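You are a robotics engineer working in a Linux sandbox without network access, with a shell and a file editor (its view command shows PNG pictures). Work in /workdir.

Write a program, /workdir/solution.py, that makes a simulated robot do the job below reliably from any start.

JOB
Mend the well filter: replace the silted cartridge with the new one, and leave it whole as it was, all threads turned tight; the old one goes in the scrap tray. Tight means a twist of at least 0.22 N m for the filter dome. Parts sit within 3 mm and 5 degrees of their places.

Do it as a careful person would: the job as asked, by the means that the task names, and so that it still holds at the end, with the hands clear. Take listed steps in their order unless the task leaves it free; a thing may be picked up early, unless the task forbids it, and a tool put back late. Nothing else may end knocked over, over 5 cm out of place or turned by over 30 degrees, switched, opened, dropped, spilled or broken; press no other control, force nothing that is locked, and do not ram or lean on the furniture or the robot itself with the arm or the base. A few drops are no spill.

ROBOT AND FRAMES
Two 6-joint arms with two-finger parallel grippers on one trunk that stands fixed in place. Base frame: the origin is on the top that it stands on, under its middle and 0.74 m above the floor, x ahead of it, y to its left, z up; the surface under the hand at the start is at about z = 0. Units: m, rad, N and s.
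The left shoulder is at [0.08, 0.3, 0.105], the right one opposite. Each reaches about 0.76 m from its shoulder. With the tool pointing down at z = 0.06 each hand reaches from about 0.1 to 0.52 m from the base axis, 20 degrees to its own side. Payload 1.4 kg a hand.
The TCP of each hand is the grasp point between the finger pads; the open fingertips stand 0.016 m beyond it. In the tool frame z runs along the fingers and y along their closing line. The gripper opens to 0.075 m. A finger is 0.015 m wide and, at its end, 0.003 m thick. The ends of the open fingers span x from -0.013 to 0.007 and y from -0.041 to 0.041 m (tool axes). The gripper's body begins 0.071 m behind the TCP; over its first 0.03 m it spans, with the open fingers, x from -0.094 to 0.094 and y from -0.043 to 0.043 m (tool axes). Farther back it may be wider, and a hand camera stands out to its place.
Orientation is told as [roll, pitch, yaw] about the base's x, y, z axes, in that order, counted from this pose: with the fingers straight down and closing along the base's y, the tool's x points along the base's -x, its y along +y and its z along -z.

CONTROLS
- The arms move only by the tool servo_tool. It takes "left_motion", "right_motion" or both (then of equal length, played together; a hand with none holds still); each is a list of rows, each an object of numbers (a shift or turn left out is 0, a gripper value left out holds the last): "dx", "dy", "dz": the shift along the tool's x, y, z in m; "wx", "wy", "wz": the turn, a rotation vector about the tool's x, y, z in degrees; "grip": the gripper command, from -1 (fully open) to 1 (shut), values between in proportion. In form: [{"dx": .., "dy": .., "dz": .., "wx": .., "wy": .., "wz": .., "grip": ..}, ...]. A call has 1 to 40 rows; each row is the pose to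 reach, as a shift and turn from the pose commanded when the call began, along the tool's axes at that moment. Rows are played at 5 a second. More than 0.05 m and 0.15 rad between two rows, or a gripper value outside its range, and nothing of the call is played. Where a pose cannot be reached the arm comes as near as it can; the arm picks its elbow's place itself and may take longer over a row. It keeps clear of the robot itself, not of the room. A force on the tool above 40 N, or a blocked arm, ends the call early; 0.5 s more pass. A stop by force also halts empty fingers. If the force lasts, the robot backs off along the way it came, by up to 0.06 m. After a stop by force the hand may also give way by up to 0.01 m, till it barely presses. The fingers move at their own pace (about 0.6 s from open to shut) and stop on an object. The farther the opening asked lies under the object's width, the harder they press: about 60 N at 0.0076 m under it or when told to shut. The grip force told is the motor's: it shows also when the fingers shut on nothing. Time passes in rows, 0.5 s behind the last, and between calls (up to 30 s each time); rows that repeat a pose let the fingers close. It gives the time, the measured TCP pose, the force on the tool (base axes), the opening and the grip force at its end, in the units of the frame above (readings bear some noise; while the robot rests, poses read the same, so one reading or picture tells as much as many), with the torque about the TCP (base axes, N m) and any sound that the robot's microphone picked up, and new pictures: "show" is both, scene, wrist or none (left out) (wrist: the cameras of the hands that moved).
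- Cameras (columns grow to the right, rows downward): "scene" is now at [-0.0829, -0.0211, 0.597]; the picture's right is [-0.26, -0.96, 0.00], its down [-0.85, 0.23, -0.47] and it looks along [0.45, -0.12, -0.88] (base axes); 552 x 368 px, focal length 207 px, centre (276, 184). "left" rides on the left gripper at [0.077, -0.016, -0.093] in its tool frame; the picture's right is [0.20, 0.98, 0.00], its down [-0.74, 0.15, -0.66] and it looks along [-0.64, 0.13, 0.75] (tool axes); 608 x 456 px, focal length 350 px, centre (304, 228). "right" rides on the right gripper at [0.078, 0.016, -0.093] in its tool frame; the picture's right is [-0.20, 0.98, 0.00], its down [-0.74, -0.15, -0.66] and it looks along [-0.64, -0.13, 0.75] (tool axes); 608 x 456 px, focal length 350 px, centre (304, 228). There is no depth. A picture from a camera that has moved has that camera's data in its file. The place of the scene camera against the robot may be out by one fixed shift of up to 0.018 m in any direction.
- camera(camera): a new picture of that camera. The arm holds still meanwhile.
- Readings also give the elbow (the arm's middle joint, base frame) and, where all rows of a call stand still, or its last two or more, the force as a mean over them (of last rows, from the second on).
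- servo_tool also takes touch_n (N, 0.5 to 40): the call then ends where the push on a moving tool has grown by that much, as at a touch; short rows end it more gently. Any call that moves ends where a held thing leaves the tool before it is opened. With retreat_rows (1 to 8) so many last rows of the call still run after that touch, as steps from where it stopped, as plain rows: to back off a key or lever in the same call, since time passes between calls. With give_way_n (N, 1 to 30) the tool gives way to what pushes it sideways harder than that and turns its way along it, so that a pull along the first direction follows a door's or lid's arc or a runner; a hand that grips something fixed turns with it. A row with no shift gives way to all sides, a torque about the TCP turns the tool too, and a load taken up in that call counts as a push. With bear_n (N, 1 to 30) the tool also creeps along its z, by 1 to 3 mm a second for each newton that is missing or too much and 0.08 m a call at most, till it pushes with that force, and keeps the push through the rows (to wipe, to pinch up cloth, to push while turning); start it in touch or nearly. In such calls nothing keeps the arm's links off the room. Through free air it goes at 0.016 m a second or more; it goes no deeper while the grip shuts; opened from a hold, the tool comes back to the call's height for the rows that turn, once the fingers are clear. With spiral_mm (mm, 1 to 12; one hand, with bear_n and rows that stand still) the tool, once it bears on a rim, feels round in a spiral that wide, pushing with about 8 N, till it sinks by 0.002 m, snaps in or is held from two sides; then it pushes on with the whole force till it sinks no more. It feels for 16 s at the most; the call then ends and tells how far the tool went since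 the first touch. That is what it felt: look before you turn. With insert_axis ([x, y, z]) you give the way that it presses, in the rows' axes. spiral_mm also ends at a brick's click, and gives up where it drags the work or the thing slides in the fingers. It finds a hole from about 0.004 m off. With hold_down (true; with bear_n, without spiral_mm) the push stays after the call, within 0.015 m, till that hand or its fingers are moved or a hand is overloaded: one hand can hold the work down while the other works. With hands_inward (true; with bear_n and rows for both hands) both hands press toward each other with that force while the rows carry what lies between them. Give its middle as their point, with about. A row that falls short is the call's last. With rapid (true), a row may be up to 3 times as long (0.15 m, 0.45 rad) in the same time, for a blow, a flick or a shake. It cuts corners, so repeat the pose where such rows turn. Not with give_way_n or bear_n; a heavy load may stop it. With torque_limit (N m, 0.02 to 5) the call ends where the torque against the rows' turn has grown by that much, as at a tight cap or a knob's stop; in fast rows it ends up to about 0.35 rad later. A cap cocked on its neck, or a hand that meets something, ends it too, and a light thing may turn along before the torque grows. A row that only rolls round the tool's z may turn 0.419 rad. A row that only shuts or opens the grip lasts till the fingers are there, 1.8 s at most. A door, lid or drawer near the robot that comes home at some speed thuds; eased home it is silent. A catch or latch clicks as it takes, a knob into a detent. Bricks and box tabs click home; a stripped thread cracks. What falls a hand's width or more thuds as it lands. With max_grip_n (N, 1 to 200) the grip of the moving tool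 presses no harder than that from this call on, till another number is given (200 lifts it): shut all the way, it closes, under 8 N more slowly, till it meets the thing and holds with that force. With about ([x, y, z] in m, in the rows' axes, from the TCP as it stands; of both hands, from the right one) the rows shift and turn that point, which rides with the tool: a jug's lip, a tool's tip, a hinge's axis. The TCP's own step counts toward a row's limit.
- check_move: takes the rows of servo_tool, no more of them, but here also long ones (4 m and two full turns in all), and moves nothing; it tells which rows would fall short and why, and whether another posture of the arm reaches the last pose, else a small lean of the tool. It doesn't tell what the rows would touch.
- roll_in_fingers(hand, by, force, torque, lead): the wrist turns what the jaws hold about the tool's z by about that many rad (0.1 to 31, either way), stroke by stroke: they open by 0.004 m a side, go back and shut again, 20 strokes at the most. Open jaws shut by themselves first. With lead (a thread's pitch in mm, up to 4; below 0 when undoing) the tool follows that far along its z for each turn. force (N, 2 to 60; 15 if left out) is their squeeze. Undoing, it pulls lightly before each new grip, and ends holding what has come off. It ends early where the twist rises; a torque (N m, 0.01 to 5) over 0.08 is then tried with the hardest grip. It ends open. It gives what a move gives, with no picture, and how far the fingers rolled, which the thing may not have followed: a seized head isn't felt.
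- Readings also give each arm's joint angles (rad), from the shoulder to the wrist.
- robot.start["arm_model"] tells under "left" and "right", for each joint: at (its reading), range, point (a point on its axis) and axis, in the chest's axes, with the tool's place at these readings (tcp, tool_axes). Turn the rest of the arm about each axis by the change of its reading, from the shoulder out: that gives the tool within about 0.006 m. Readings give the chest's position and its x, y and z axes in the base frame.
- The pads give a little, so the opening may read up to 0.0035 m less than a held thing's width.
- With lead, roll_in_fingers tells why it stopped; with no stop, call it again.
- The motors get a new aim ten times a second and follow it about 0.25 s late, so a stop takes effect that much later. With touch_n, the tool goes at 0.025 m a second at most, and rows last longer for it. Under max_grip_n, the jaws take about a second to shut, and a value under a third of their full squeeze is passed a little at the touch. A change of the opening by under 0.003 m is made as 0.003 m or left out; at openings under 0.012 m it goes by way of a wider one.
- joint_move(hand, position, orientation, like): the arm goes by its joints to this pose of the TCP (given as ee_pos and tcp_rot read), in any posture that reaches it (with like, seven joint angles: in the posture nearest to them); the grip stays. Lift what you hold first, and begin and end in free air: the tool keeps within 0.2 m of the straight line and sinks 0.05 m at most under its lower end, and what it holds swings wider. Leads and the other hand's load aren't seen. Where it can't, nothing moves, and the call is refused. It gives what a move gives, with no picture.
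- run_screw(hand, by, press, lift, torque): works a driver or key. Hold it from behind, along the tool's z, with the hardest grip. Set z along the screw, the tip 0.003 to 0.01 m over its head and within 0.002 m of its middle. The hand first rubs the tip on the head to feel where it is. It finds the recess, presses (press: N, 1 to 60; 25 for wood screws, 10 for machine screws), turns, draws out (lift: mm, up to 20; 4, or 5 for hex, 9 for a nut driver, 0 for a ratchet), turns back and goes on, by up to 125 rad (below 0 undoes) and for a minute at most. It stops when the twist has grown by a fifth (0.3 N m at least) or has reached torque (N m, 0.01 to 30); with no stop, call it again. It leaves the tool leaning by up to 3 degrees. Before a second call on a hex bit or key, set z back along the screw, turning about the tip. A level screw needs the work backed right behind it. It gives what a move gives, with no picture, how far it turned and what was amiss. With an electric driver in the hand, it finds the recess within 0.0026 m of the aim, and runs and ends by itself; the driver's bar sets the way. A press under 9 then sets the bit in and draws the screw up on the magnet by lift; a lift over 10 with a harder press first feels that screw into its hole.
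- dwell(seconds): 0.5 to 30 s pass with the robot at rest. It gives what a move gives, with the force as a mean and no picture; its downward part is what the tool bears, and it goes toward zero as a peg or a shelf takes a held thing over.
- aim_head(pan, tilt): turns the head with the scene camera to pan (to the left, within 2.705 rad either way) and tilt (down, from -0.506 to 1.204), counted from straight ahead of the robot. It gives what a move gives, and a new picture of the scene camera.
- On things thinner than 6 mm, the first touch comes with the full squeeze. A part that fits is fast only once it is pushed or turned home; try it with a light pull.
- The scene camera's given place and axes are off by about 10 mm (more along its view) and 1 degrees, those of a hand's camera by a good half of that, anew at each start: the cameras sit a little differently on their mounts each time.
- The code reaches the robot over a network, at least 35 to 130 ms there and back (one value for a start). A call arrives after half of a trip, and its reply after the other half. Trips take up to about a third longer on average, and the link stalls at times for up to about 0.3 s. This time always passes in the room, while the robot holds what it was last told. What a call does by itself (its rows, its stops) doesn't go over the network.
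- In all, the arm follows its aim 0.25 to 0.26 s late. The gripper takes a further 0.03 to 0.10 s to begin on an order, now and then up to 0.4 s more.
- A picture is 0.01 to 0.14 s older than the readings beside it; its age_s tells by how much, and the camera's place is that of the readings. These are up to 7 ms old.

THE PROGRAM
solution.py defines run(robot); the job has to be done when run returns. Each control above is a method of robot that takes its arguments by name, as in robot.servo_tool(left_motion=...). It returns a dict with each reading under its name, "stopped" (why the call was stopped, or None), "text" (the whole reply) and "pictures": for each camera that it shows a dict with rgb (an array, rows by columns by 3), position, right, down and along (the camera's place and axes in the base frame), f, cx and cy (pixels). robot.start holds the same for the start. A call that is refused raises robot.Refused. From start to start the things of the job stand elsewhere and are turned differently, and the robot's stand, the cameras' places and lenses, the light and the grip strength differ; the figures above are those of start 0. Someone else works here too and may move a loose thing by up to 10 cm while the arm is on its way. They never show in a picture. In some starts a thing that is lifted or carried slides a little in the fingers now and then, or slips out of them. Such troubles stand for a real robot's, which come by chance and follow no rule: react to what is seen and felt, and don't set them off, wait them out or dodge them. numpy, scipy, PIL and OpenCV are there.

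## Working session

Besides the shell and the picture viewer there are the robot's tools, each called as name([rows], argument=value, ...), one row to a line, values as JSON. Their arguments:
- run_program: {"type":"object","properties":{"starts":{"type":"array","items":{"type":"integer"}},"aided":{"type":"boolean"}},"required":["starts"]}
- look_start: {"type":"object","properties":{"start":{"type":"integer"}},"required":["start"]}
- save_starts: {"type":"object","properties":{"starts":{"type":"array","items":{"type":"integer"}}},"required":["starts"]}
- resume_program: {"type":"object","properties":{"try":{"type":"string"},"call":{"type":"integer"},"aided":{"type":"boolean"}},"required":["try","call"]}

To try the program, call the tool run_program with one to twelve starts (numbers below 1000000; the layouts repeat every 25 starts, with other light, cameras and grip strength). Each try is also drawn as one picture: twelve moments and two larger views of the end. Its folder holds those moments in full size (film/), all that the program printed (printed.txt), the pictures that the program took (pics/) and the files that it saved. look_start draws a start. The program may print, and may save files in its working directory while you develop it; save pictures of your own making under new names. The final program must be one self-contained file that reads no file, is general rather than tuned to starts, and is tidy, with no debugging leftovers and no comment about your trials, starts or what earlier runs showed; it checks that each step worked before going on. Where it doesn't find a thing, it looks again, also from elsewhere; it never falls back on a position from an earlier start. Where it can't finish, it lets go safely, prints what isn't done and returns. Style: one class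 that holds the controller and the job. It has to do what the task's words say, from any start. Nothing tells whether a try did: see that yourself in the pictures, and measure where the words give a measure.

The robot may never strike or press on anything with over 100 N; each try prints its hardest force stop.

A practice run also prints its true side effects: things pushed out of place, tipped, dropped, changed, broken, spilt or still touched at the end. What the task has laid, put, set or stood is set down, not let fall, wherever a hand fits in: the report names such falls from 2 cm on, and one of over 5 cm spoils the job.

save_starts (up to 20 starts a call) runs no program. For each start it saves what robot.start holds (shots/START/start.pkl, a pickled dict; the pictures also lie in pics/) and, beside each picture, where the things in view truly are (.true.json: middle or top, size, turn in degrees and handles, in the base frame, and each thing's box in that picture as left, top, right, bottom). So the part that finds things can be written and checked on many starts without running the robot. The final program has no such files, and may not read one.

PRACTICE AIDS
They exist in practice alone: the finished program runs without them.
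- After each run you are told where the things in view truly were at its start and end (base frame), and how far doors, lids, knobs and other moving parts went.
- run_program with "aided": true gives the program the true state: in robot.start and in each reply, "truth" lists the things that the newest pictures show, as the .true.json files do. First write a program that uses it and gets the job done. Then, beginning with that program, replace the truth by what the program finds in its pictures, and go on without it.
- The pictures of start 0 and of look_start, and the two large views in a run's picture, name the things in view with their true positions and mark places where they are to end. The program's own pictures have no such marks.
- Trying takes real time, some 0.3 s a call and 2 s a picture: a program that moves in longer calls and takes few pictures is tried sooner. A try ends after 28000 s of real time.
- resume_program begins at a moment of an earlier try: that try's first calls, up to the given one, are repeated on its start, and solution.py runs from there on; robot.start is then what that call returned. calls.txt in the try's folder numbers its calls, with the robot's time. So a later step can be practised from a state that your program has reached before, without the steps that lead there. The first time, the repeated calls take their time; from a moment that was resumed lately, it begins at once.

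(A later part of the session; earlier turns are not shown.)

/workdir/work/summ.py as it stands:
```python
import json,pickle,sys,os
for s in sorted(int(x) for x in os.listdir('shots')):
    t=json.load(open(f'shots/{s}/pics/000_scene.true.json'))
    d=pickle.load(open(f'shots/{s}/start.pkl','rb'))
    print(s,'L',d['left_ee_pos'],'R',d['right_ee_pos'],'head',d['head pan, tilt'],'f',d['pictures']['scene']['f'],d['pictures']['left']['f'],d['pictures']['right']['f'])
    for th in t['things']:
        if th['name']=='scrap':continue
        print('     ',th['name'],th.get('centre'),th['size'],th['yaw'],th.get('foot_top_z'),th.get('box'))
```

View /workdir/work/m0.png

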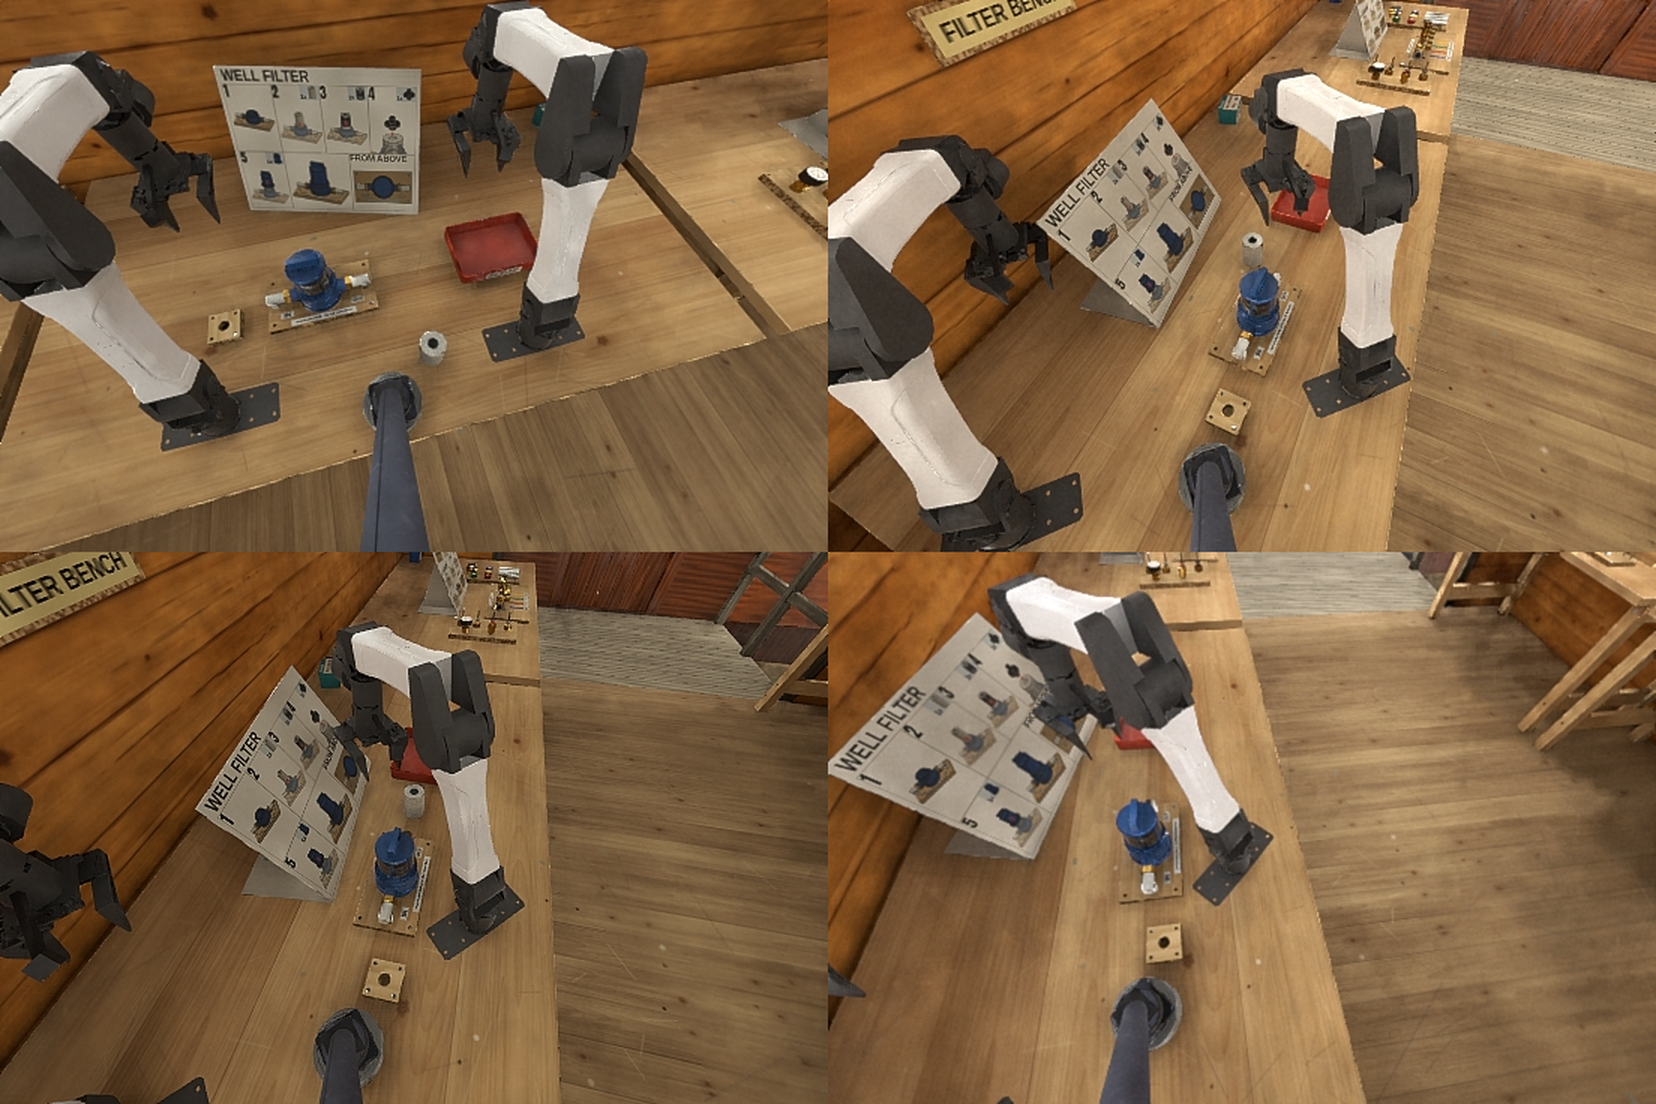

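View /workdir/work/m4.png

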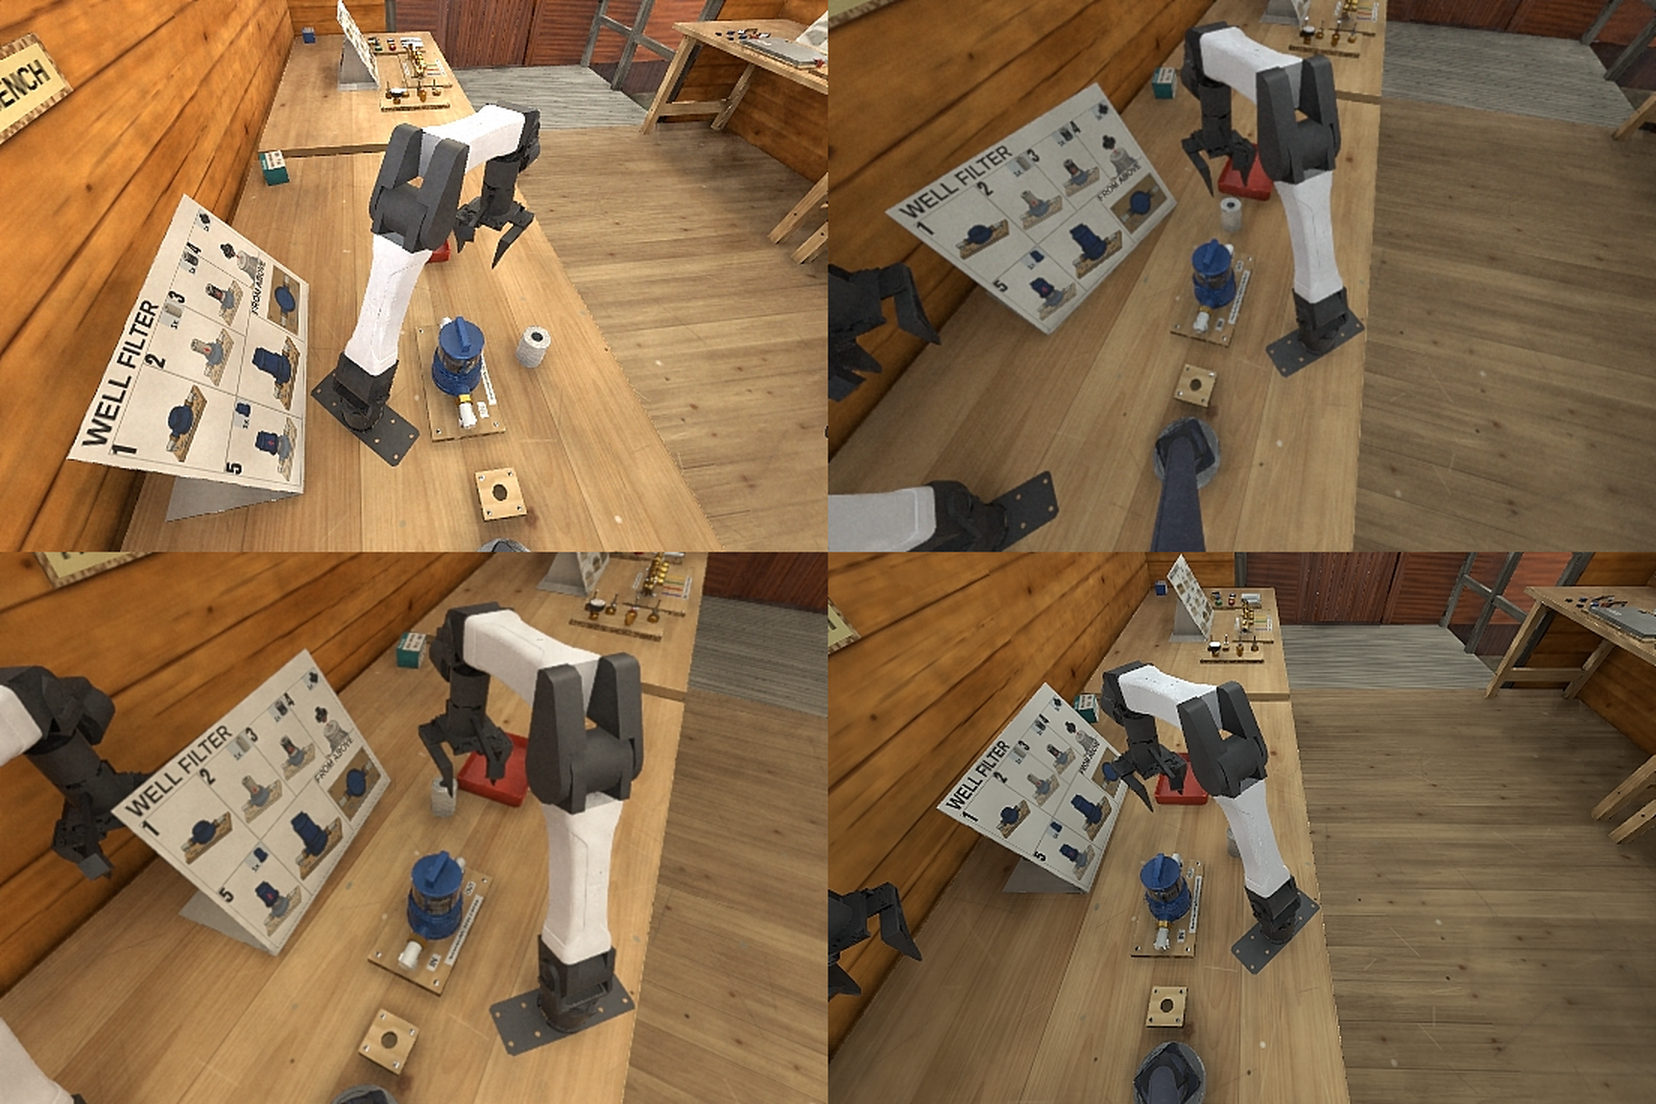

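View /workdir/work/m12.png

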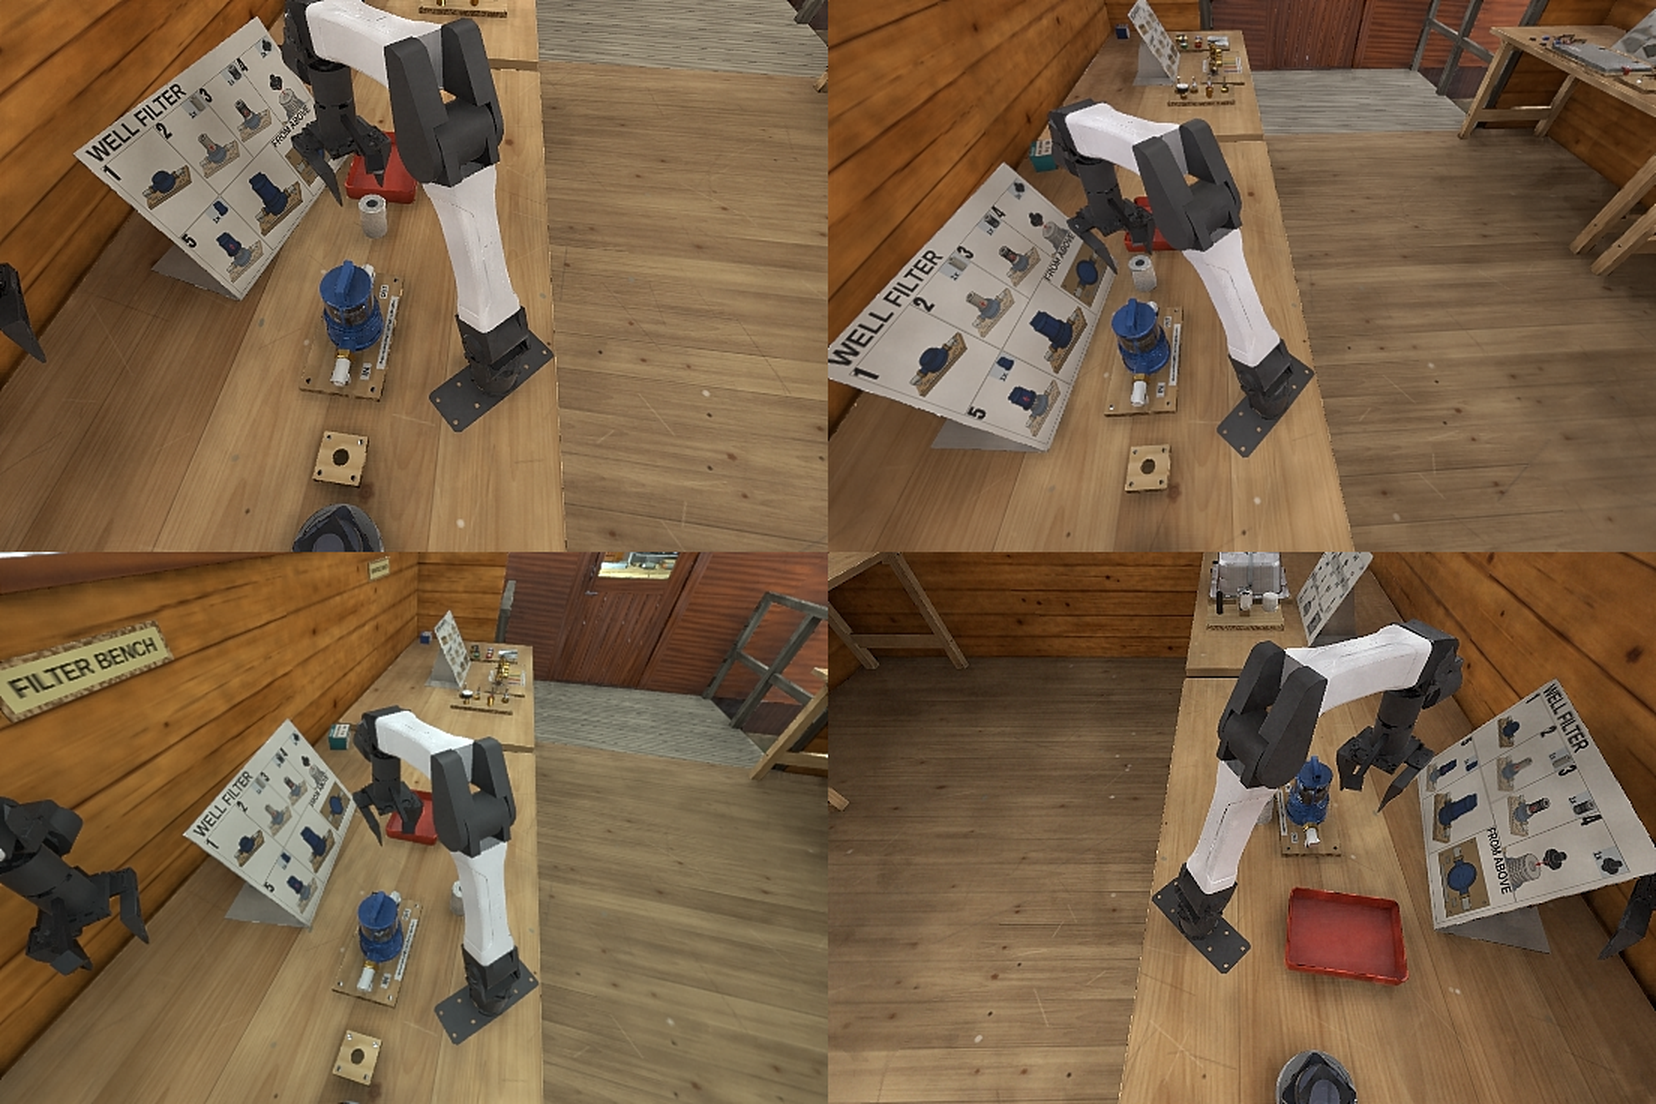

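save_starts(starts=[20,21,22,23,24])

```text
shots/20: start.pkl, pics/000_scene.true.json, pics/000_right.true.json, pics/000_left.true.json
shots/21: start.pkl, pics/000_scene.true.json, pics/000_right.true.json, pics/000_left.true.json
shots/22: start.pkl, pics/000_scene.true.json, pics/000_right.true.json, pics/000_left.true.json
shots/23: start.pkl, pics/000_scene.true.json, pics/000_right.true.json, pics/000_left.true.json
shots/24: start.pkl, pics/000_scene.true.json, pics/000_right.true.json, pics/000_left.true.json
```

```bash
cd /workdir; python3 work/summ.py | sed -n '/^20 /,$p'; python3 - <<'E'
import json,os,numpy as np
for s in range(25):
    T={}
    for c in ['scene','left','right']:
        for th in json.load(open(f'/workdir/shots/{s}/pics/000_{c}.true.json'))['things']: T[th['name']]=th
    d=np.array(T['filter dome']['centre'][:2]); a=np.radians(T['wire screen']['yaw'])
    R=np.array([[np.cos(a),np.sin(a)],[-np.sin(a),np.cos(a)]])
    o=f"{s:2d} dome {d} yaw {T['wire screen']['yaw']} "
    for n in ['new cartridge','scrap tray','leaflet']:
        if n in T: o+=f" | {n[:5]} {np.round(R@(np.array(T[n]['centre'][:2])-d),3)} {T[n]['yaw']-T['wire screen']['yaw']:.0f}"
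    o+=f" | base {np.round(R@(-d),3)}"
    print(o)
E
```

```text
20 L [0.3083, 0.2965, 0.1345] R [0.3999, -0.2969, 0.1305] head [-0.271, 0.974] f 232.5 349.8 349.8
      new cartridge [0.382, -0.275, 0.035] [0.048, 0.048, 0.07] 130.0 [0.0, 0.07] [305, 148, 322, 173]
      wire screen [0.247, -0.177, 0.071] [0.057, 0.057, 0.061] -45.0 [0.04, 0.101] [288, 193, 309, 206]
      filter dome [0.247, -0.177, 0.102] [0.082, 0.082, 0.098] -45.0 [0.053, 0.151] [283, 171, 314, 212]
      scrap tray [0.537, -0.438, 0.018] [0.19, 0.14, 0.035] -45.0 [0.0, 0.035] [311, 104, 352, 148]
      leaflet [0.519, 0.043, 0.133] [0.42, 0.193, 0.265] -45.0 [0.0, 0.265] [104, 50, 266, 217]
21 L [0.3999, 0.2963, 0.1234] R [0.3996, -0.2967, 0.1306] head [-0.342, 1.194] f 244.8 349.8 349.8
      new cartridge [0.124, -0.012, 0.035] [0.048, 0.048, 0.07] 46.0 [0.0, 0.07] [230, 173, 254, 201]
      wire screen [0.25, 0.1, 0.071] [0.057, 0.057, 0.061] -90.0 [0.04, 0.101] [167, 140, 193, 162]
      filter dome [0.25, 0.1, 0.102] [0.082, 0.082, 0.098] -90.0 [0.053, 0.151] [152, 123, 200, 169]
      scrap tray [0.27, -0.29, 0.018] [0.19, 0.14, 0.035] -90.0 [0.0, 0.035] [285, 79, 360, 143]
      leaflet [0.536, 0.077, 0.133] [0.42, 0.193, 0.265] -85.0 [0.0, 0.265] [16, 0, 252, 129]
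      seal grease box [0.665, -0.64, 0.028] [0.1, 0.065, 0.055] -75.0 [0.0, 0.055] None
22 L [0.3896, 0.2187, 0.1333] R [0.3997, -0.297, 0.1309] head [0.04, 0.949] f 234.7 349.8 349.8
      new cartridge [0.324, 0.051, 0.035] [0.048, 0.048, 0.07] 137.0 [0.0, 0.07] [258, 173, 275, 199]
      wire screen [0.2, 0.15, 0.071] [0.057, 0.057, 0.061] -90.0 [0.04, 0.101] [213, 212, 237, 229]
      filter dome [0.2, 0.15, 0.102] [0.082, 0.082, 0.098] -90.0 [0.053, 0.151] [205, 193, 242, 235]
      leaflet [0.517, 0.148, 0.133] [0.42, 0.193, 0.265] -79.0 [0.0, 0.265] [158, 58, 308, 174]
      scrap tray [0.22, -0.24, 0.018] [0.19, 0.14, 0.035] -90.0 [0.0, 0.035] [334, 199, 416, 253]
      seal grease box [0.615, -0.59, 0.028] [0.1, 0.065, 0.055] -75.0 [0.0, 0.055] [429, 113, 462, 140]
23 L [0.3991, 0.2964, 0.1329] R [0.3991, -0.2964, 0.1307] head [-0.346, 1.183] f 241.6 349.8 349.8
      new cartridge [0.098, 0.064, 0.035] [0.048, 0.048, 0.07] -157.0 [0.0, 0.07] [201, 202, 228, 229]
      wire screen [0.25, 0.1, 0.071] [0.057, 0.057, 0.061] -90.0 [0.04, 0.101] [170, 150, 194, 172]
      filter dome [0.25, 0.1, 0.102] [0.082, 0.082, 0.098] -90.0 [0.053, 0.151] [155, 135, 201, 179]
      scrap tray [0.27, -0.29, 0.018] [0.19, 0.14, 0.035] -90.0 [0.0, 0.035] [282, 92, 355, 152]
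      leaflet [0.571, -0.056, 0.133] [0.42, 0.193, 0.265] -96.0 [0.0, 0.265] [102, 0, 286, 110]
      seal grease box [0.665, -0.64, 0.028] [0.1, 0.065, 0.055] -75.0 [0.0, 0.055] [345, 0, 352, 18]
24 L [0.3993, 0.2963, 0.1274] R [0.3995, -0.2964, 0.1307] head [-0.295, 1.201] f 240.5 349.8 349.8
      new cartridge [0.103, 0.058, 0.035] [0.048, 0.048, 0.07] -110.0 [0.0, 0.07] [205, 195, 231, 221]
      wire screen [0.25, 0.1, 0.071] [0.057, 0.057, 0.061] -90.0 [0.04, 0.101] [176, 146, 200, 166]
      filter dome [0.25, 0.1, 0.102] [0.082, 0.082, 0.098] -90.0 [0.053, 0.151] [163, 130, 206, 173]
      scrap tray [0.27, -0.29, 0.018] [0.19, 0.14, 0.035] -90.0 [0.0, 0.035] [289, 95, 358, 154]
      leaflet [0.57, 0.083, 0.133] [0.42, 0.193, 0.265] -103.0 [0.0, 0.265] [64, 0, 250, 106]
      seal grease box [0.665, -0.64, 0.028] [0.1, 0.065, 0.055] -75.0 [0.0, 0.055] [391, 1, 398, 12]
 0 dome [0.25 0.1 ] yaw -90.0  | new c [ 0.191 -0.177] -80 | scrap [0.39 0.02] 0 | leafl [0.079 0.318] -16 | base [ 0.1  -0.25]
 1 dome [ 0.247 -0.177] yaw -45.0  | new c [0.151 0.078] 84 | scrap [0.39  0.021] 0 | leafl [0.096 0.307] 8 | base [-0.3   -0.049]
 2 dome [ 0.212 -0.212] yaw -45.0  | new c [0.197 0.005] 131 | scrap [0.39 0.02] 0 | leafl [0.127 0.23 ] 6 | base [-0.3  0. ]
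 3 dome [ 0.212 -0.212] yaw -45.0  | scrap [0.39 0.02] 0 | leafl [0.233 0.291] -12 | base [-0.3  0. ]
 4 dome [0.212 0.212] yaw 45.0  | new c [ 0.024 -0.148] 32 | scrap [0.39 0.02] 0 | base [-0.3 -0. ]
 5 dome [ 0.247 -0.177] yaw -45.0  | new c [0.197 0.023] 201 | scrap [0.39  0.021] 0 | leafl [0.052 0.325] -15 | base [-0.3   -0.049]
 6 dome [ 0.247 -0.177] yaw -45.0  | new c [0.232 0.089] 165 | scrap [0.39  0.021] 0 | leafl [0.038 0.3  ] 4 | base [-0.3   -0.049]
 7 dome [ 0.247 -0.177] yaw -45.0  | new c [ 0.148 -0.135] 80 | scrap [0.39  0.021] 0 | leafl [0.236 0.28 ] 0 | base [-0.3   -0.049]
 8 dome [ 0.247 -0.177] yaw -45.0  | new c [0.198 0.004] 139 | scrap [0.39  0.021] 0 | leafl [0.058 0.324] -5 | base [-0.3   -0.049]
 9 dome [ 0.247 -0.177] yaw -45.0  | new c [0.196 0.084] 108 | scrap [0.39  0.021] 0 | leafl [0.129 0.276] -13 | base [-0.3   -0.049]
10 dome [ 0.283 -0.212] yaw -45.0  | new c [0.03  0.115] -93 | scrap [ 0.258 -0.052] -9 | leafl [0.044 0.341] 0 | base [-0.35 -0.05]
11 dome [ 0.247 -0.177] yaw -45.0  | new c [ 0.178 -0.033] 200 | scrap [0.39  0.021] 0 | leafl [0.088 0.325] 2 | base [-0.3   -0.049]
12 dome [ 0.247 -0.177] yaw -45.0  | new c [0.221 0.015] 160 | scrap [0.39  0.021] 0 | leafl [0.255 0.255] -13 | base [-0.3   -0.049]
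13 dome [ 0.283 -0.212] yaw -45.0  | new c [0.191 0.028] 208 | scrap [0.39 0.02] 0 | leafl [0.057 0.214] -5 | base [-0.35 -0.05]
14 dome [ 0.247 -0.177] yaw -45.0  | new c [ 0.13  -0.141] 91 | scrap [0.39  0.021] 0 | leafl [0.192 0.285] 8 | base [-0.3   -0.049]
15 dome [0.389 0.318] yaw -135.0  | new c [ 0.001 -0.098] 175 | scrap [0.278 0.03 ] 261 | leafl [0.083 0.338] -13 | base [ 0.5  -0.05]
16 dome [0.25 0.1 ] yaw -90.0  | new c [ 0.241 -0.026] 203 | scrap [0.39 0.02] 0 | leafl [0.065 0.348] -9 | base [ 0.1  -0.25]
17 dome [ 0.212 -0.212] yaw -45.0  | new c [0.212 0.003] -100 | scrap [0.39 0.02] 0 | leafl [0.201 0.307] -12 | base [-0.3  0. ]
18 dome [ 0.247 -0.177] yaw -45.0  | new c [0.199 0.155] 69 | scrap [0.39  0.021] 0 | leafl [0.055 0.335] 8 | base [-0.3   -0.049]
19 dome [ 0.247 -0.177] yaw -45.0  | new c [0.174 0.01 ] 107 | scrap [0.39  0.021] 0 | leafl [0.127 0.293] -2 | base [-0.3   -0.049]
20 dome [ 0.247 -0.177] yaw -45.0  | new c [0.165 0.026] 175 | scrap [0.39  0.021] 0 | leafl [0.037 0.348] 0 | base [-0.3   -0.049]
21 dome [0.25 0.1 ] yaw -90.0  | new c [ 0.112 -0.126] 136 | scrap [0.39 0.02] 0 | leafl [0.023 0.286] 5 | base [ 0.1  -0.25]
22 dome [0.2  0.15] yaw -90.0  | new c [0.099 0.124] 227 | scrap [0.39 0.02] 0 | leafl [0.002 0.317] 11 | base [ 0.15 -0.2 ]
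23 dome [0.25 0.1 ] yaw -90.0  | new c [ 0.036 -0.152] -67 | scrap [0.39 0.02] 0 | leafl [0.156 0.321] -6 | base [ 0.1  -0.25]
24 dome [0.25 0.1 ] yaw -90.0  | new c [ 0.042 -0.147] -20 | scrap [0.39 0.02] 0 | leafl [0.017 0.32 ] -13 | base [ 0.1  -0.25]
```

```bash
cd /workdir; cat > work/lib0.py <<'E'
import numpy as np, pickle, time
from scipy.spatial.transform import Rotation as Rot
R0=np.diag([-1.,1,-1])
def Rof(rpy): return Rot.from_euler('xyz',rpy).as_matrix()@R0
def rpyof(R): return Rot.from_matrix(R@R0).as_euler('xyz')
class A:
    def __init__(s,robot):
        s.r=robot; s.o=robot.start; s.n=0
        s.cmd={h:(np.array(s.o[h+'_ee_pos']),Rof(s.o[h+'_tcp_rot'])) for h in('left','right')}
    def pose(s,h): return np.array(s.o[h+'_ee_pos']),Rof(s.o[h+'_tcp_rot'])
    def move(s,h,p,R=None,grip=None,step=0.03,hold=0,**kw):
        p0,Ra=s.cmd[h]
        if R is None:R=Ra
        d=Ra.T@(np.array(p)-p0); w=Rot.from_matrix(Ra.T@R).as_rotvec()
        n=int(max(1,np.ceil(np.linalg.norm(d)/step),np.ceil(np.linalg.norm(w)/0.13)))
        rows=[]
        for i in list(range(1,n+1))+[n]*hold:
            t=i/n; r=dict(zip(['dx','dy','dz','wx','wy','wz'],[float(x) for x in np.r_[d*t,np.degrees(w)*t]]))
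            if grip is not None:r['grip']=grip
            rows.append(r)
        s.o=s.r.servo_tool(**{h+'_motion':rows},**kw)
        s.cmd[h]=(np.array(p,float),R)
        if s.o['stopped']: s.cmd[h]=s.pose(h)
        print('move',h,np.round(p,4),np.round(np.degrees(rpyof(R)),1),'->',s.o[h+'_ee_pos'],np.round(np.degrees(s.o[h+'_tcp_rot']),1),'F',s.o[h+'_ft_force'],'M',s.o[h+'_moment'],'w',s.o[h+'_grip_width'],s.o['stopped'])
        return s.o
    def save(s,o,name):
        pickle.dump(o,open(name+'.pkl','wb'))
E
cat work/lib0.py > solution.py; cat >> solution.py <<'E'
def run(robot):
    a=A(robot)
    print(robot.start.keys()); print(dir(robot))
    d=np.radians
    o=a.move('left',[0.38,0.28,0.26],Rof([0,0,0]))
    print(o['text']); print(o.keys())
    o=a.move('left',[0.36,0.12,0.27],Rof([0,d(-15),d(-20)]),show='wrist')
    print(o['text']); print(o.get('truth'))
    o=a.move('left',[0.40,0.05,0.22],Rof([0,d(-20),d(-30)]),show='wrist')
    o=a.move('left',[0.30,0.15,0.26],Rof([0,0,d(-40)]))
    o=a.move('left',[0.22,0.14,0.22],Rof([0,0,d(-40)]),show='both')
    o=a.move('left',[0.20,0.19,0.18],Rof([0,0,d(-45)]),show='wrist')
    o=a.move('left',[0.25,0.1,0.18],Rof([0,0,d(-90)]),show='both')
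    o=a.move('left',[0.25,0.1,0.18],Rof([0,0,d(0)]),show='both')
    o=robot.check_move(left_motion=[{'dz':-0.3}]);print(o)
    o=robot.aim_head(pan=0.3,tilt=1.0);print(o['text'])
E
```

```text
(no output)
```

run_program(starts=[0], aided=true)

```text
start 0: the program ran to its end; ended at 14 s after 10 calls; force stops 1, the hardest at 47 N; side effects: none; picture: runs/004_start0/film.png
truly, at the start (base frame, m): new cartridge middle [0.073, -0.091, 0.035], turned -170.0 degrees; wire screen middle [0.25, 0.1, 0.071], turned -90.0 degrees; filter dome middle [0.25, 0.1, 0.102], turned -90.0 degrees; scrap top [0.27, -0.29, 0.004], turned -90.0 degrees; scrap tray middle [0.27, -0.29, 0.018], turned -90.0 degrees; leaflet middle [0.568, 0.021, 0.133], turned -106.0 degrees; seal grease box middle [0.665, -0.64, 0.028], turned -75.0 degrees
truly, at the end (base frame, m): new cartridge middle [0.073, -0.091, 0.035], turned -170.0 degrees; wire screen middle [0.25, 0.1, 0.071], turned -90.0 degrees; filter dome middle [0.25, 0.1, 0.102], turned -90.0 degrees; scrap top [0.27, -0.29, 0.004], turned -90.0 degrees; scrap tray middle [0.27, -0.29, 0.018], turned -90.0 degrees; leaflet middle [0.568, 0.021, 0.133], turned -106.0 degrees; seal grease box middle [0.665, -0.64, 0.028], turned -75.0 degrees
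.   0. -45.] -> [0.2139, 0.1848, 0.1752] [  0.3  -0.1 -44.9] F [3.5, -1.9, 3.1] M [-0.01, -0.09, -0.06] w 0.0751 None
move left [0.25 0.1  0.18] [  0.   0. -90.] -> [0.261, 0.0969, 0.1735] [  0.1  -0.1 -88. ] F [-3.8, 4.1, -3.8] M [0.03, -0.06, 0.04] w 0.0751 None
move left [0.25 0.1  0.18] [0. 0. 0.] -> [0.2625, 0.097, 0.1721] [  0.1  -0.3 -59.2] F [-3.3, 3.7, -3.3] M [-0.04, 0.0, -0.05] w 0.0751 None
{'stopped': None, 'text': 'left hand would fall short: row 1 (row 1: joint 4 at its end (1 is at the shoulder); short by 0.3 m and 0.0 rad; no clear posture reaches the last pose from here)', 'left hand would fall short': 'row 1 (row 1: joint 4 at its end (1 is at the shoulder); short by 0.3 m and 0.0 rad; no clear posture reaches the last pose from here)', 'truth': [{'name': 'new cartridge', 'centre': [0.073, -0.091, 0.035], 'size': [0.048, 0.048, 0.07], 'yaw': -170.0, 'tilt': 0, 'foot_top_z': [0.0, 0.07]}, {'name': 'wire screen', 'centre': [0.25, 0.1, 0.071], 'size': [0.057, 0.057, 0.061], 'yaw': -90.0, 'tilt': 0, 'foot_top_z': [0.04, 0.101]}, {'name': 'filter dome', 'centre': [0.25, 0.1, 0.102], 'size': [0.082, 0.082, 0.098], 'yaw': -90.0, 'tilt': 0, 'foot_top_z': [0.053, 0.151]}, {'name': 'scrap', 'top': [0.27, -0.29, 0.004], 'size': [0.184, 0.134], 'yaw': -90.0}, {'name': 'scrap tray', 'centre': [0.27, -0.29, 0.018], 'size': [0.19, 0.14, 0.035], 'yaw': -90.0, 'tilt': 0, 'foot_top_z': [0.0, 0.035]}, {'name': 'leaflet', 'centre': [0.568, 0.021, 0.133], 'size': [0.42, 0.193, 0.265], 'yaw': -106.0, 'tilt': 0, 'foot_top_z': [0.0, 0.265]}, {'name': 'seal grease box', 'centre': [0.665, -0.64, 0.028], 'size': [0.1, 0.065, 0.055], 'yaw': -75.0, 'tilt': 0, 'foot_top_z': [0.0, 0.055]}], 'pictures': {}}
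clock: 14.1
left_ee_pos: [0.2623, 0.0968, 0.1722]
left_tcp_rot: [0.002, -0.005, -1.026]
left_ft_force: [-2.7, 2.9, -3.1]
left_moment: [0.0, 0.02, -0.06]
left_grip_width: 0.0751
left_finger_force: 0.1
left_joint angles: [0.819, 0.236, 0.0, 1.372, 1.529, 1.573, -0.206]
left_elbow: [0.1162, 0.2399, 0.362]
right_ee_pos: [0.4001, -0.2962, 0.1309]
right_tcp_rot: [0.009, -0.009, -0.007]
right_ft_force: [0.0, -0.3, 0.2]
right_moment: [-0.02, 0.01, 0.02]
right_grip_width: 0.0751
right_finger_force: 0.0
right_joint angles: [0.005, 0.435, 0.0, 1.271, 1.428, 1.562, 0.012]
right_elbow: [0.1909, -0.2988, 0.3449]
chest position: [0.0002, 0.0001, 0.105]
chest axes: [[1.0, 0.0, 0.0], [0.0, 1.0, 0.0], [0.0, 0.0, 1.0]]
head pan, tilt: [0.298, 1.0]
stops so far: 1, the hardest at 47 N
```

```bash
cd /workdir; ls -R runs/004_start0 | head -60; cut -c1-600 runs/004_start0/printed.txt | head -70; cat runs/004_start0/calls.txt | cut -c1-300
```

```text
runs/004_start0:
calls.txt
film
film.png
pics
printed.txt
solution.py

runs/004_start0/film:
00_0s.png
01_6s.png
02_6s.png
03_7s.png
04_7s.png
05_11s.png
06_11s.png
07_13s.png
08_13s.png
09_14s.png
10_14s.png
11_14s.png

runs/004_start0/pics:
000_left.json
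000_left.png
000_right.json
000_right.png
000_scene.json
000_scene.png
002_left.json
002_left.png
003_left.json
003_left.png
006_left.json
006_left.png
006_scene.json
006_scene.png
007_left.json
007_left.png
008_left.json
008_left.png
008_scene.json
008_scene.png
009_left.json
009_left.png
009_scene.json
009_scene.png
011_scene.json
011_scene.png
dict_keys(['stopped', 'text', 'clock', 'left_ee_pos', 'left_tcp_rot', 'left_ft_force', 'left_moment', 'left_grip_width', 'left_finger_force', 'left_joint angles', 'left_elbow', 'right_ee_pos', 'right_tcp_rot', 'right_ft_force', 'right_moment', 'right_grip_width', 'right_finger_force', 'right_joint angles', 'right_elbow', 'chest position', 'chest axes', 'head pan, tilt', 'truth', 'pictures', 'arm_model'])
['Refused', '__class__', '__delattr__', '__dict__', '__dir__', '__doc__', '__eq__', '__firstlineno__', '__format__', '__ge__', '__getattr__', '__getattribute__', '__getstate__', '__gt__', '__hash__', '__init__', '__init_subclass__', '__le__', '__lt__', '__module__', '__ne__', '__new__', '__reduce__', '__reduce_ex__', '__repr__', '__setattr__', '__sizeof__', '__static_attributes__', '__str__', '__subclasshook__', '__weakref__', '_answer', '_n', 'start']
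move left [0.38 0.28 0.26] [0. 0. 0.] -> [0.3954, 0.2947, 0.1556] [-0.5 -0.7  0.1] F [-0.2, 1.0, -4.0] M [0.03, -0.1, -0.03] w 0.0751 None
clock: 1.0
left_ee_pos: [0.3954, 0.2947, 0.1556]
left_tcp_rot: [-0.009, -0.012, 0.002]
left_ft_force: [-0.2, 1.0, -4.0]
left_moment: [0.03, -0.1, -0.03]
left_grip_width: 0.0751
left_finger_force: 0.0
left_joint angles: [0.01, 0.428, 0.0, 1.18, 1.522, 1.562, 0.012]
left_elbow: [0.1891, 0.299, 0.345]
left hand out of reach, approached as far as the arm can: row 2 (row 2: joint 4 at its end (1 is at the shoulder); short by 0.027 m and 0.0 rad)
right_ee_pos: [0.4001, -0.2964, 0.1309]
right_tcp_rot: [0.009, -0.009, -0.007]
right_ft_force: [0.8, -0.1, 0.0]
right_moment: [-0.01, 0.0, -0.03]
right_grip_width: 0.0751
right_finger_force: 0.1
right_joint angles: [0.005, 0.435, 0.0, 1.271, 1.428, 1.562, 0.012]
right_elbow: [0.1909, -0.2988, 0.3449]
left joints allow a turn about the tool's z of: [2.094, -2.094]
chest position: [0.0002, 0.0001, 0.105]
chest axes: [[1.0, 0.0, 0.0], [0.0, 1.0, 0.0], [0.0, 0.0, 1.0]]
head pan, tilt: [-0.269, 1.082]
dict_keys(['stopped', 'text', 'clock', 'left_ee_pos', 'left_tcp_rot', 'left_ft_force', 'left_moment', 'left_grip_width', 'left_finger_force', 'left_joint angles', 'left_elbow', 'left hand out of reach, approached as far as the arm can', 'right_ee_pos', 'right_tcp_rot', 'right_ft_force', 'right_moment', 'right_grip_width', 'right_finger_force', 'right_joint angles', 'right_elbow', "left joints allow a turn about the tool's z of", 'chest position', 'chest axes', 'head pan, tilt', 'truth', 'pictures'])
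move left [0.36 0.12 0.27] [  0. -15. -20.] -> [0.3728, 0.1359, 0.1679] [ -0.5 -14.6 -20.1] F [-2.7, 1.8, -3.2] M [0.06, 0.05, -0.06] w 0.0751 None
clock: 2.8
left_ee_pos: [0.3728, 0.1359, 0.1679]
left_tcp_rot: [-0.008, -0.255, -0.351]
left_ft_force: [-2.7, 1.8, -3.2]
left_moment: [0.06, 0.05, -0.06]
left_grip_width: 0.0751
left_finger_force: 0.0
left_joint angles: [0.48, 0.262, 0.0, 1.344, 1.283, 1.595, 0.126]
left_elbow: [0.1379, 0.2592, 0.3599]
right_ee_pos: [0.4001, -0.2964, 0.1309]
right_tcp_rot: [0.009, -0.009, -0.007]
right_ft_force: [1.2, 0.6, 0.3]
right_moment: [0.02, -0.01, 0.01]
right_grip_width: 0.0751
right_finger_force: 0.1
right_joint angles: [0.005, 0.435, 0.0, 1.271, 1.428, 1.562, 0.012]
right_elbow: [0.1909, -0.2988, 0.3449]
left joints allow a turn about the tool's z of: [2.269, -1.92]
chest position: [0.0002, 0.0001, 0.105]
chest axes: [[1.0, 0.0, 0.0], [0.0, 1.0, 0.0], [0.0, 0.0, 1.0]]
head pan, tilt: [-0.269, 1.082]
[{'name': 'new cartridge', 'centre': [0.073, -0.091, 0.035], 'size': [0.048, 0.048, 0.07], 'yaw': -170.0, 'tilt': 0, 'foot_top_z': [0.0, 0.07]}, {'name': 'wire screen', 'centre': [0.25, 0.1, 0.071], 'size': [0.057, 0.057, 0.061], 'yaw': -90.0, 'tilt': 0, 'foot_top_z': [0.04, 0.101]}, {'name': 'filter dome', 'centre': [0.25, 0.1, 0.102], 'size': [0.082, 0.082, 0.098], 'yaw': -90.0, 'tilt': 0, 'foot_top_z': [0.053, 0.151]}, {'name': 'scrap', 'top': [0.27, -0.29, 0.004], 'size': [0.184, 0.134], 'yaw': -90.0}, {'name': 'scrap tray', 'centre': [0.27, -0.29, 0.018], 'size': [0.19, 0.14, 0.035], 'yaw
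move left [0.4  0.05 0.22] [  0. -20. -30.] -> [0.4118, 0.0663, 0.1195] [  0.  -19.7 -29. ] F [-3.7, 3.4, -1.9] M [0.04, 0.06, 0.03] w 0.0751 None
move left [0.3  0.15 0.26] [  0.   0. -40.] -> [0.3195, 0.162, 0.1599] [  0.4  -1.4 -39.1] F [4.7, -3.7, 3.6] M [0.04, -0.09, 0.02] w 0.0751 None
move left [0.22 0.14 0.22] [  0.   0. -40.] -> [0.2852, 0.1642, 0.1482] [  3.8  -4.2 -40.8] F [2.5, 1.9, 9.3] M [-0.29, 0.16, 0.09] w 0.0748 stopped in row 3 (left hand): the force on the tool passed its limit at 47 N (the readings are from after the stop); the commanded pose is now the measured one
move left [0.2  0.19 0.18] [  0.   0. -45.] -> [0.2139, 0.1848, 0.1752] [  0.3  -0.1 -44.9] F [3.5, -1.9, 3.1] M [-0.01, -0.09, -0.06] w 0.0751 None
move left [0.25 0.1  0.18] [  0.   0. -90.] -> [0.261, 0.0969, 0.1735] [  0.1  -0.1 -88. ] F [-3.8, 4.1, -3.8] M [0.03, -0.06, 0.04] w 0.0751 None
move left [0.25 0.1  0.18] [0. 0. 0.] -> [0.2625, 0.097, 0.1721] [  0.1  -0.3 -59.2] F [-3.3, 3.7, -3.3] M [-0.04, 0.0, -0.05] w 0.0751 None
{'stopped': None, 'text': 'left hand would fall short: row 1 (row 1: joint 4 at its end (1 is at the shoulder); short by 0.3 m and 0.0 rad; no clear posture reaches the last pose from here)', 'left hand would fall short': 'row 1 (row 1: joint 4 at its end (1 is at the shoulder); short by 0.3 m and 0.0 rad; no clear posture reaches the last pose from here)', 'truth': [{'name': 'new cartridge', 'centre': [0.073, -0.091, 0.035], 'size': [0.048, 0.048, 0.07], 'yaw': -170.0, 'tilt': 0, 'foot_top_z': [0.0, 0.07]}, {'name': 'wire screen', 'centre': [0.25, 0.1, 0.071], 'size': [0.057, 0.057, 0.061], '
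clock: 14.1
left_ee_pos: [0.2623, 0.0968, 0.1722]
left_tcp_rot: [0.002, -0.005, -1.026]
left_ft_force: [-2.7, 2.9, -3.1]
left_moment: [0.0, 0.02, -0.06]
left_grip_width: 0.0751
left_finger_force: 0.1
left_joint angles: [0.819, 0.236, 0.0, 1.372, 1.529, 1.573, -0.206]
left_elbow: [0.1162, 0.2399, 0.362]
right_ee_pos: [0.4001, -0.2962, 0.1309]
right_tcp_rot: [0.009, -0.009, -0.007]
right_ft_force: [0.0, -0.3, 0.2]
right_moment: [-0.02, 0.01, 0.02]
right_grip_width: 0.0751
1 1.0 s servo_tool
2 2.8 s servo_tool
3 4.1 s servo_tool
4 5.8 s servo_tool
5 7.5 s servo_tool
6 9.0 s servo_tool
7 10.9 s servo_tool
8 12.5 s servo_tool
9 12.7 s check_move
10 14.1 s aim_head
```

View /workdir/runs/004_start0/film.png

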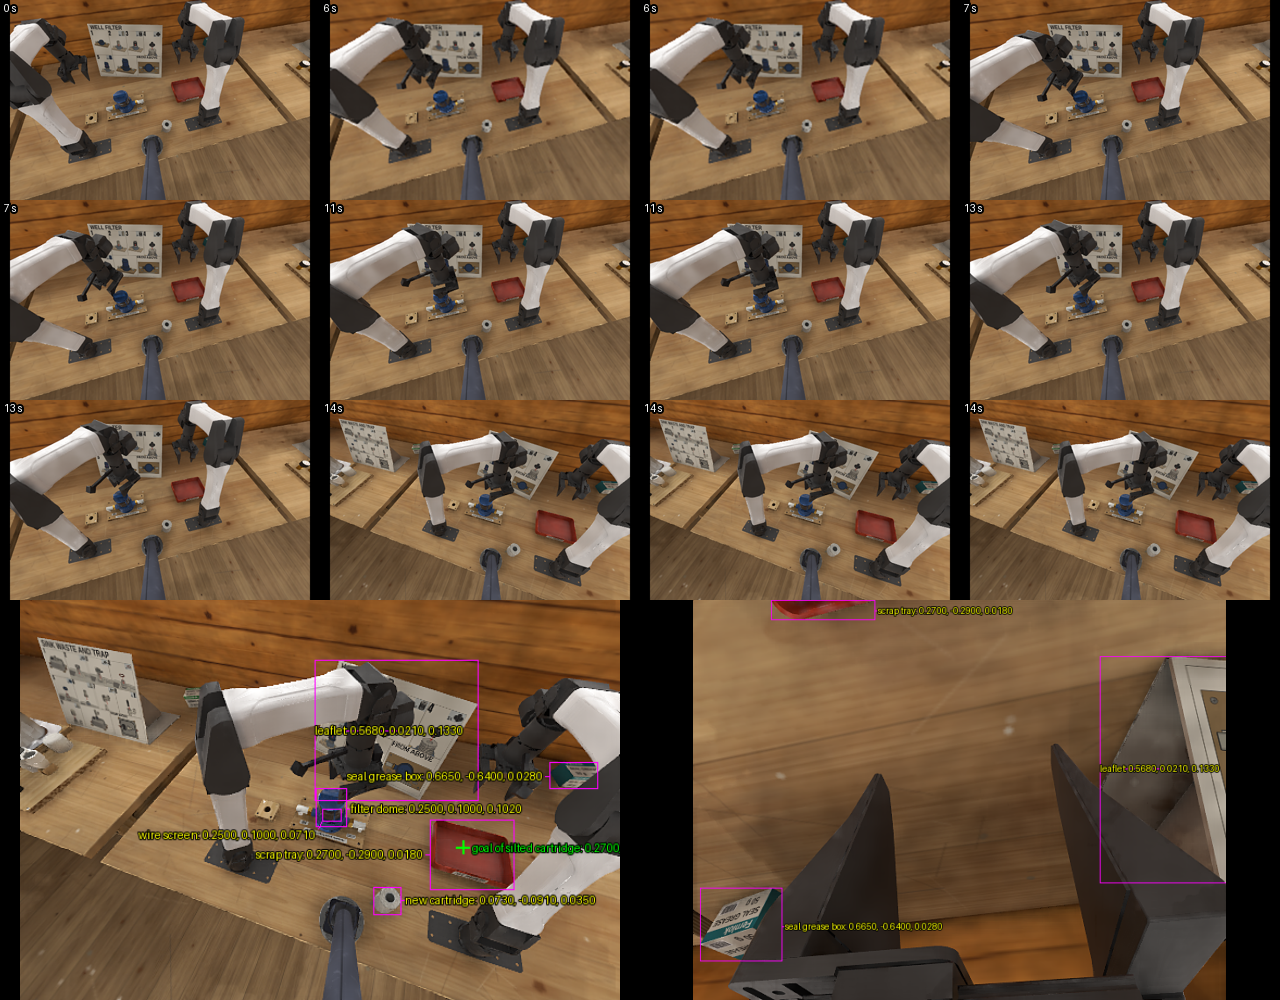

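```bash
cd /workdir; cat > work/mos.py <<'E'
import sys,numpy as np
from PIL import Image,ImageDraw
out=sys.argv[1]; cols=int(sys.argv[2]); sc=float(sys.argv[3]); fs=sys.argv[4:]
ims=[Image.open(f).convert('RGB') for f in fs]
w=int(max(i.width for i in ims)*sc);h=int(max(i.height for i in ims)*sc)
M=Image.new('RGB',(w*cols,h*((len(ims)+cols-1)//cols)))
for k,(i,f) in enumerate(zip(ims,fs)):
    i=i.resize((int(i.width*sc),int(i.height*sc)),Image.LANCZOS); ImageDraw.Draw(i).text((3,3),f.split('/')[-1],fill=(255,255,0))
    M.paste(i,(w*(k%cols),h*(k//cols)))
M.save(out)
E
P=runs/004_start0/pics; python3 work/mos.py work/a.png 2 1.3 $P/002_left.png $P/003_left.png $P/006_left.png $P/007_left.png $P/008_left.png $P/009_left.png
```

```text
(no output)
```

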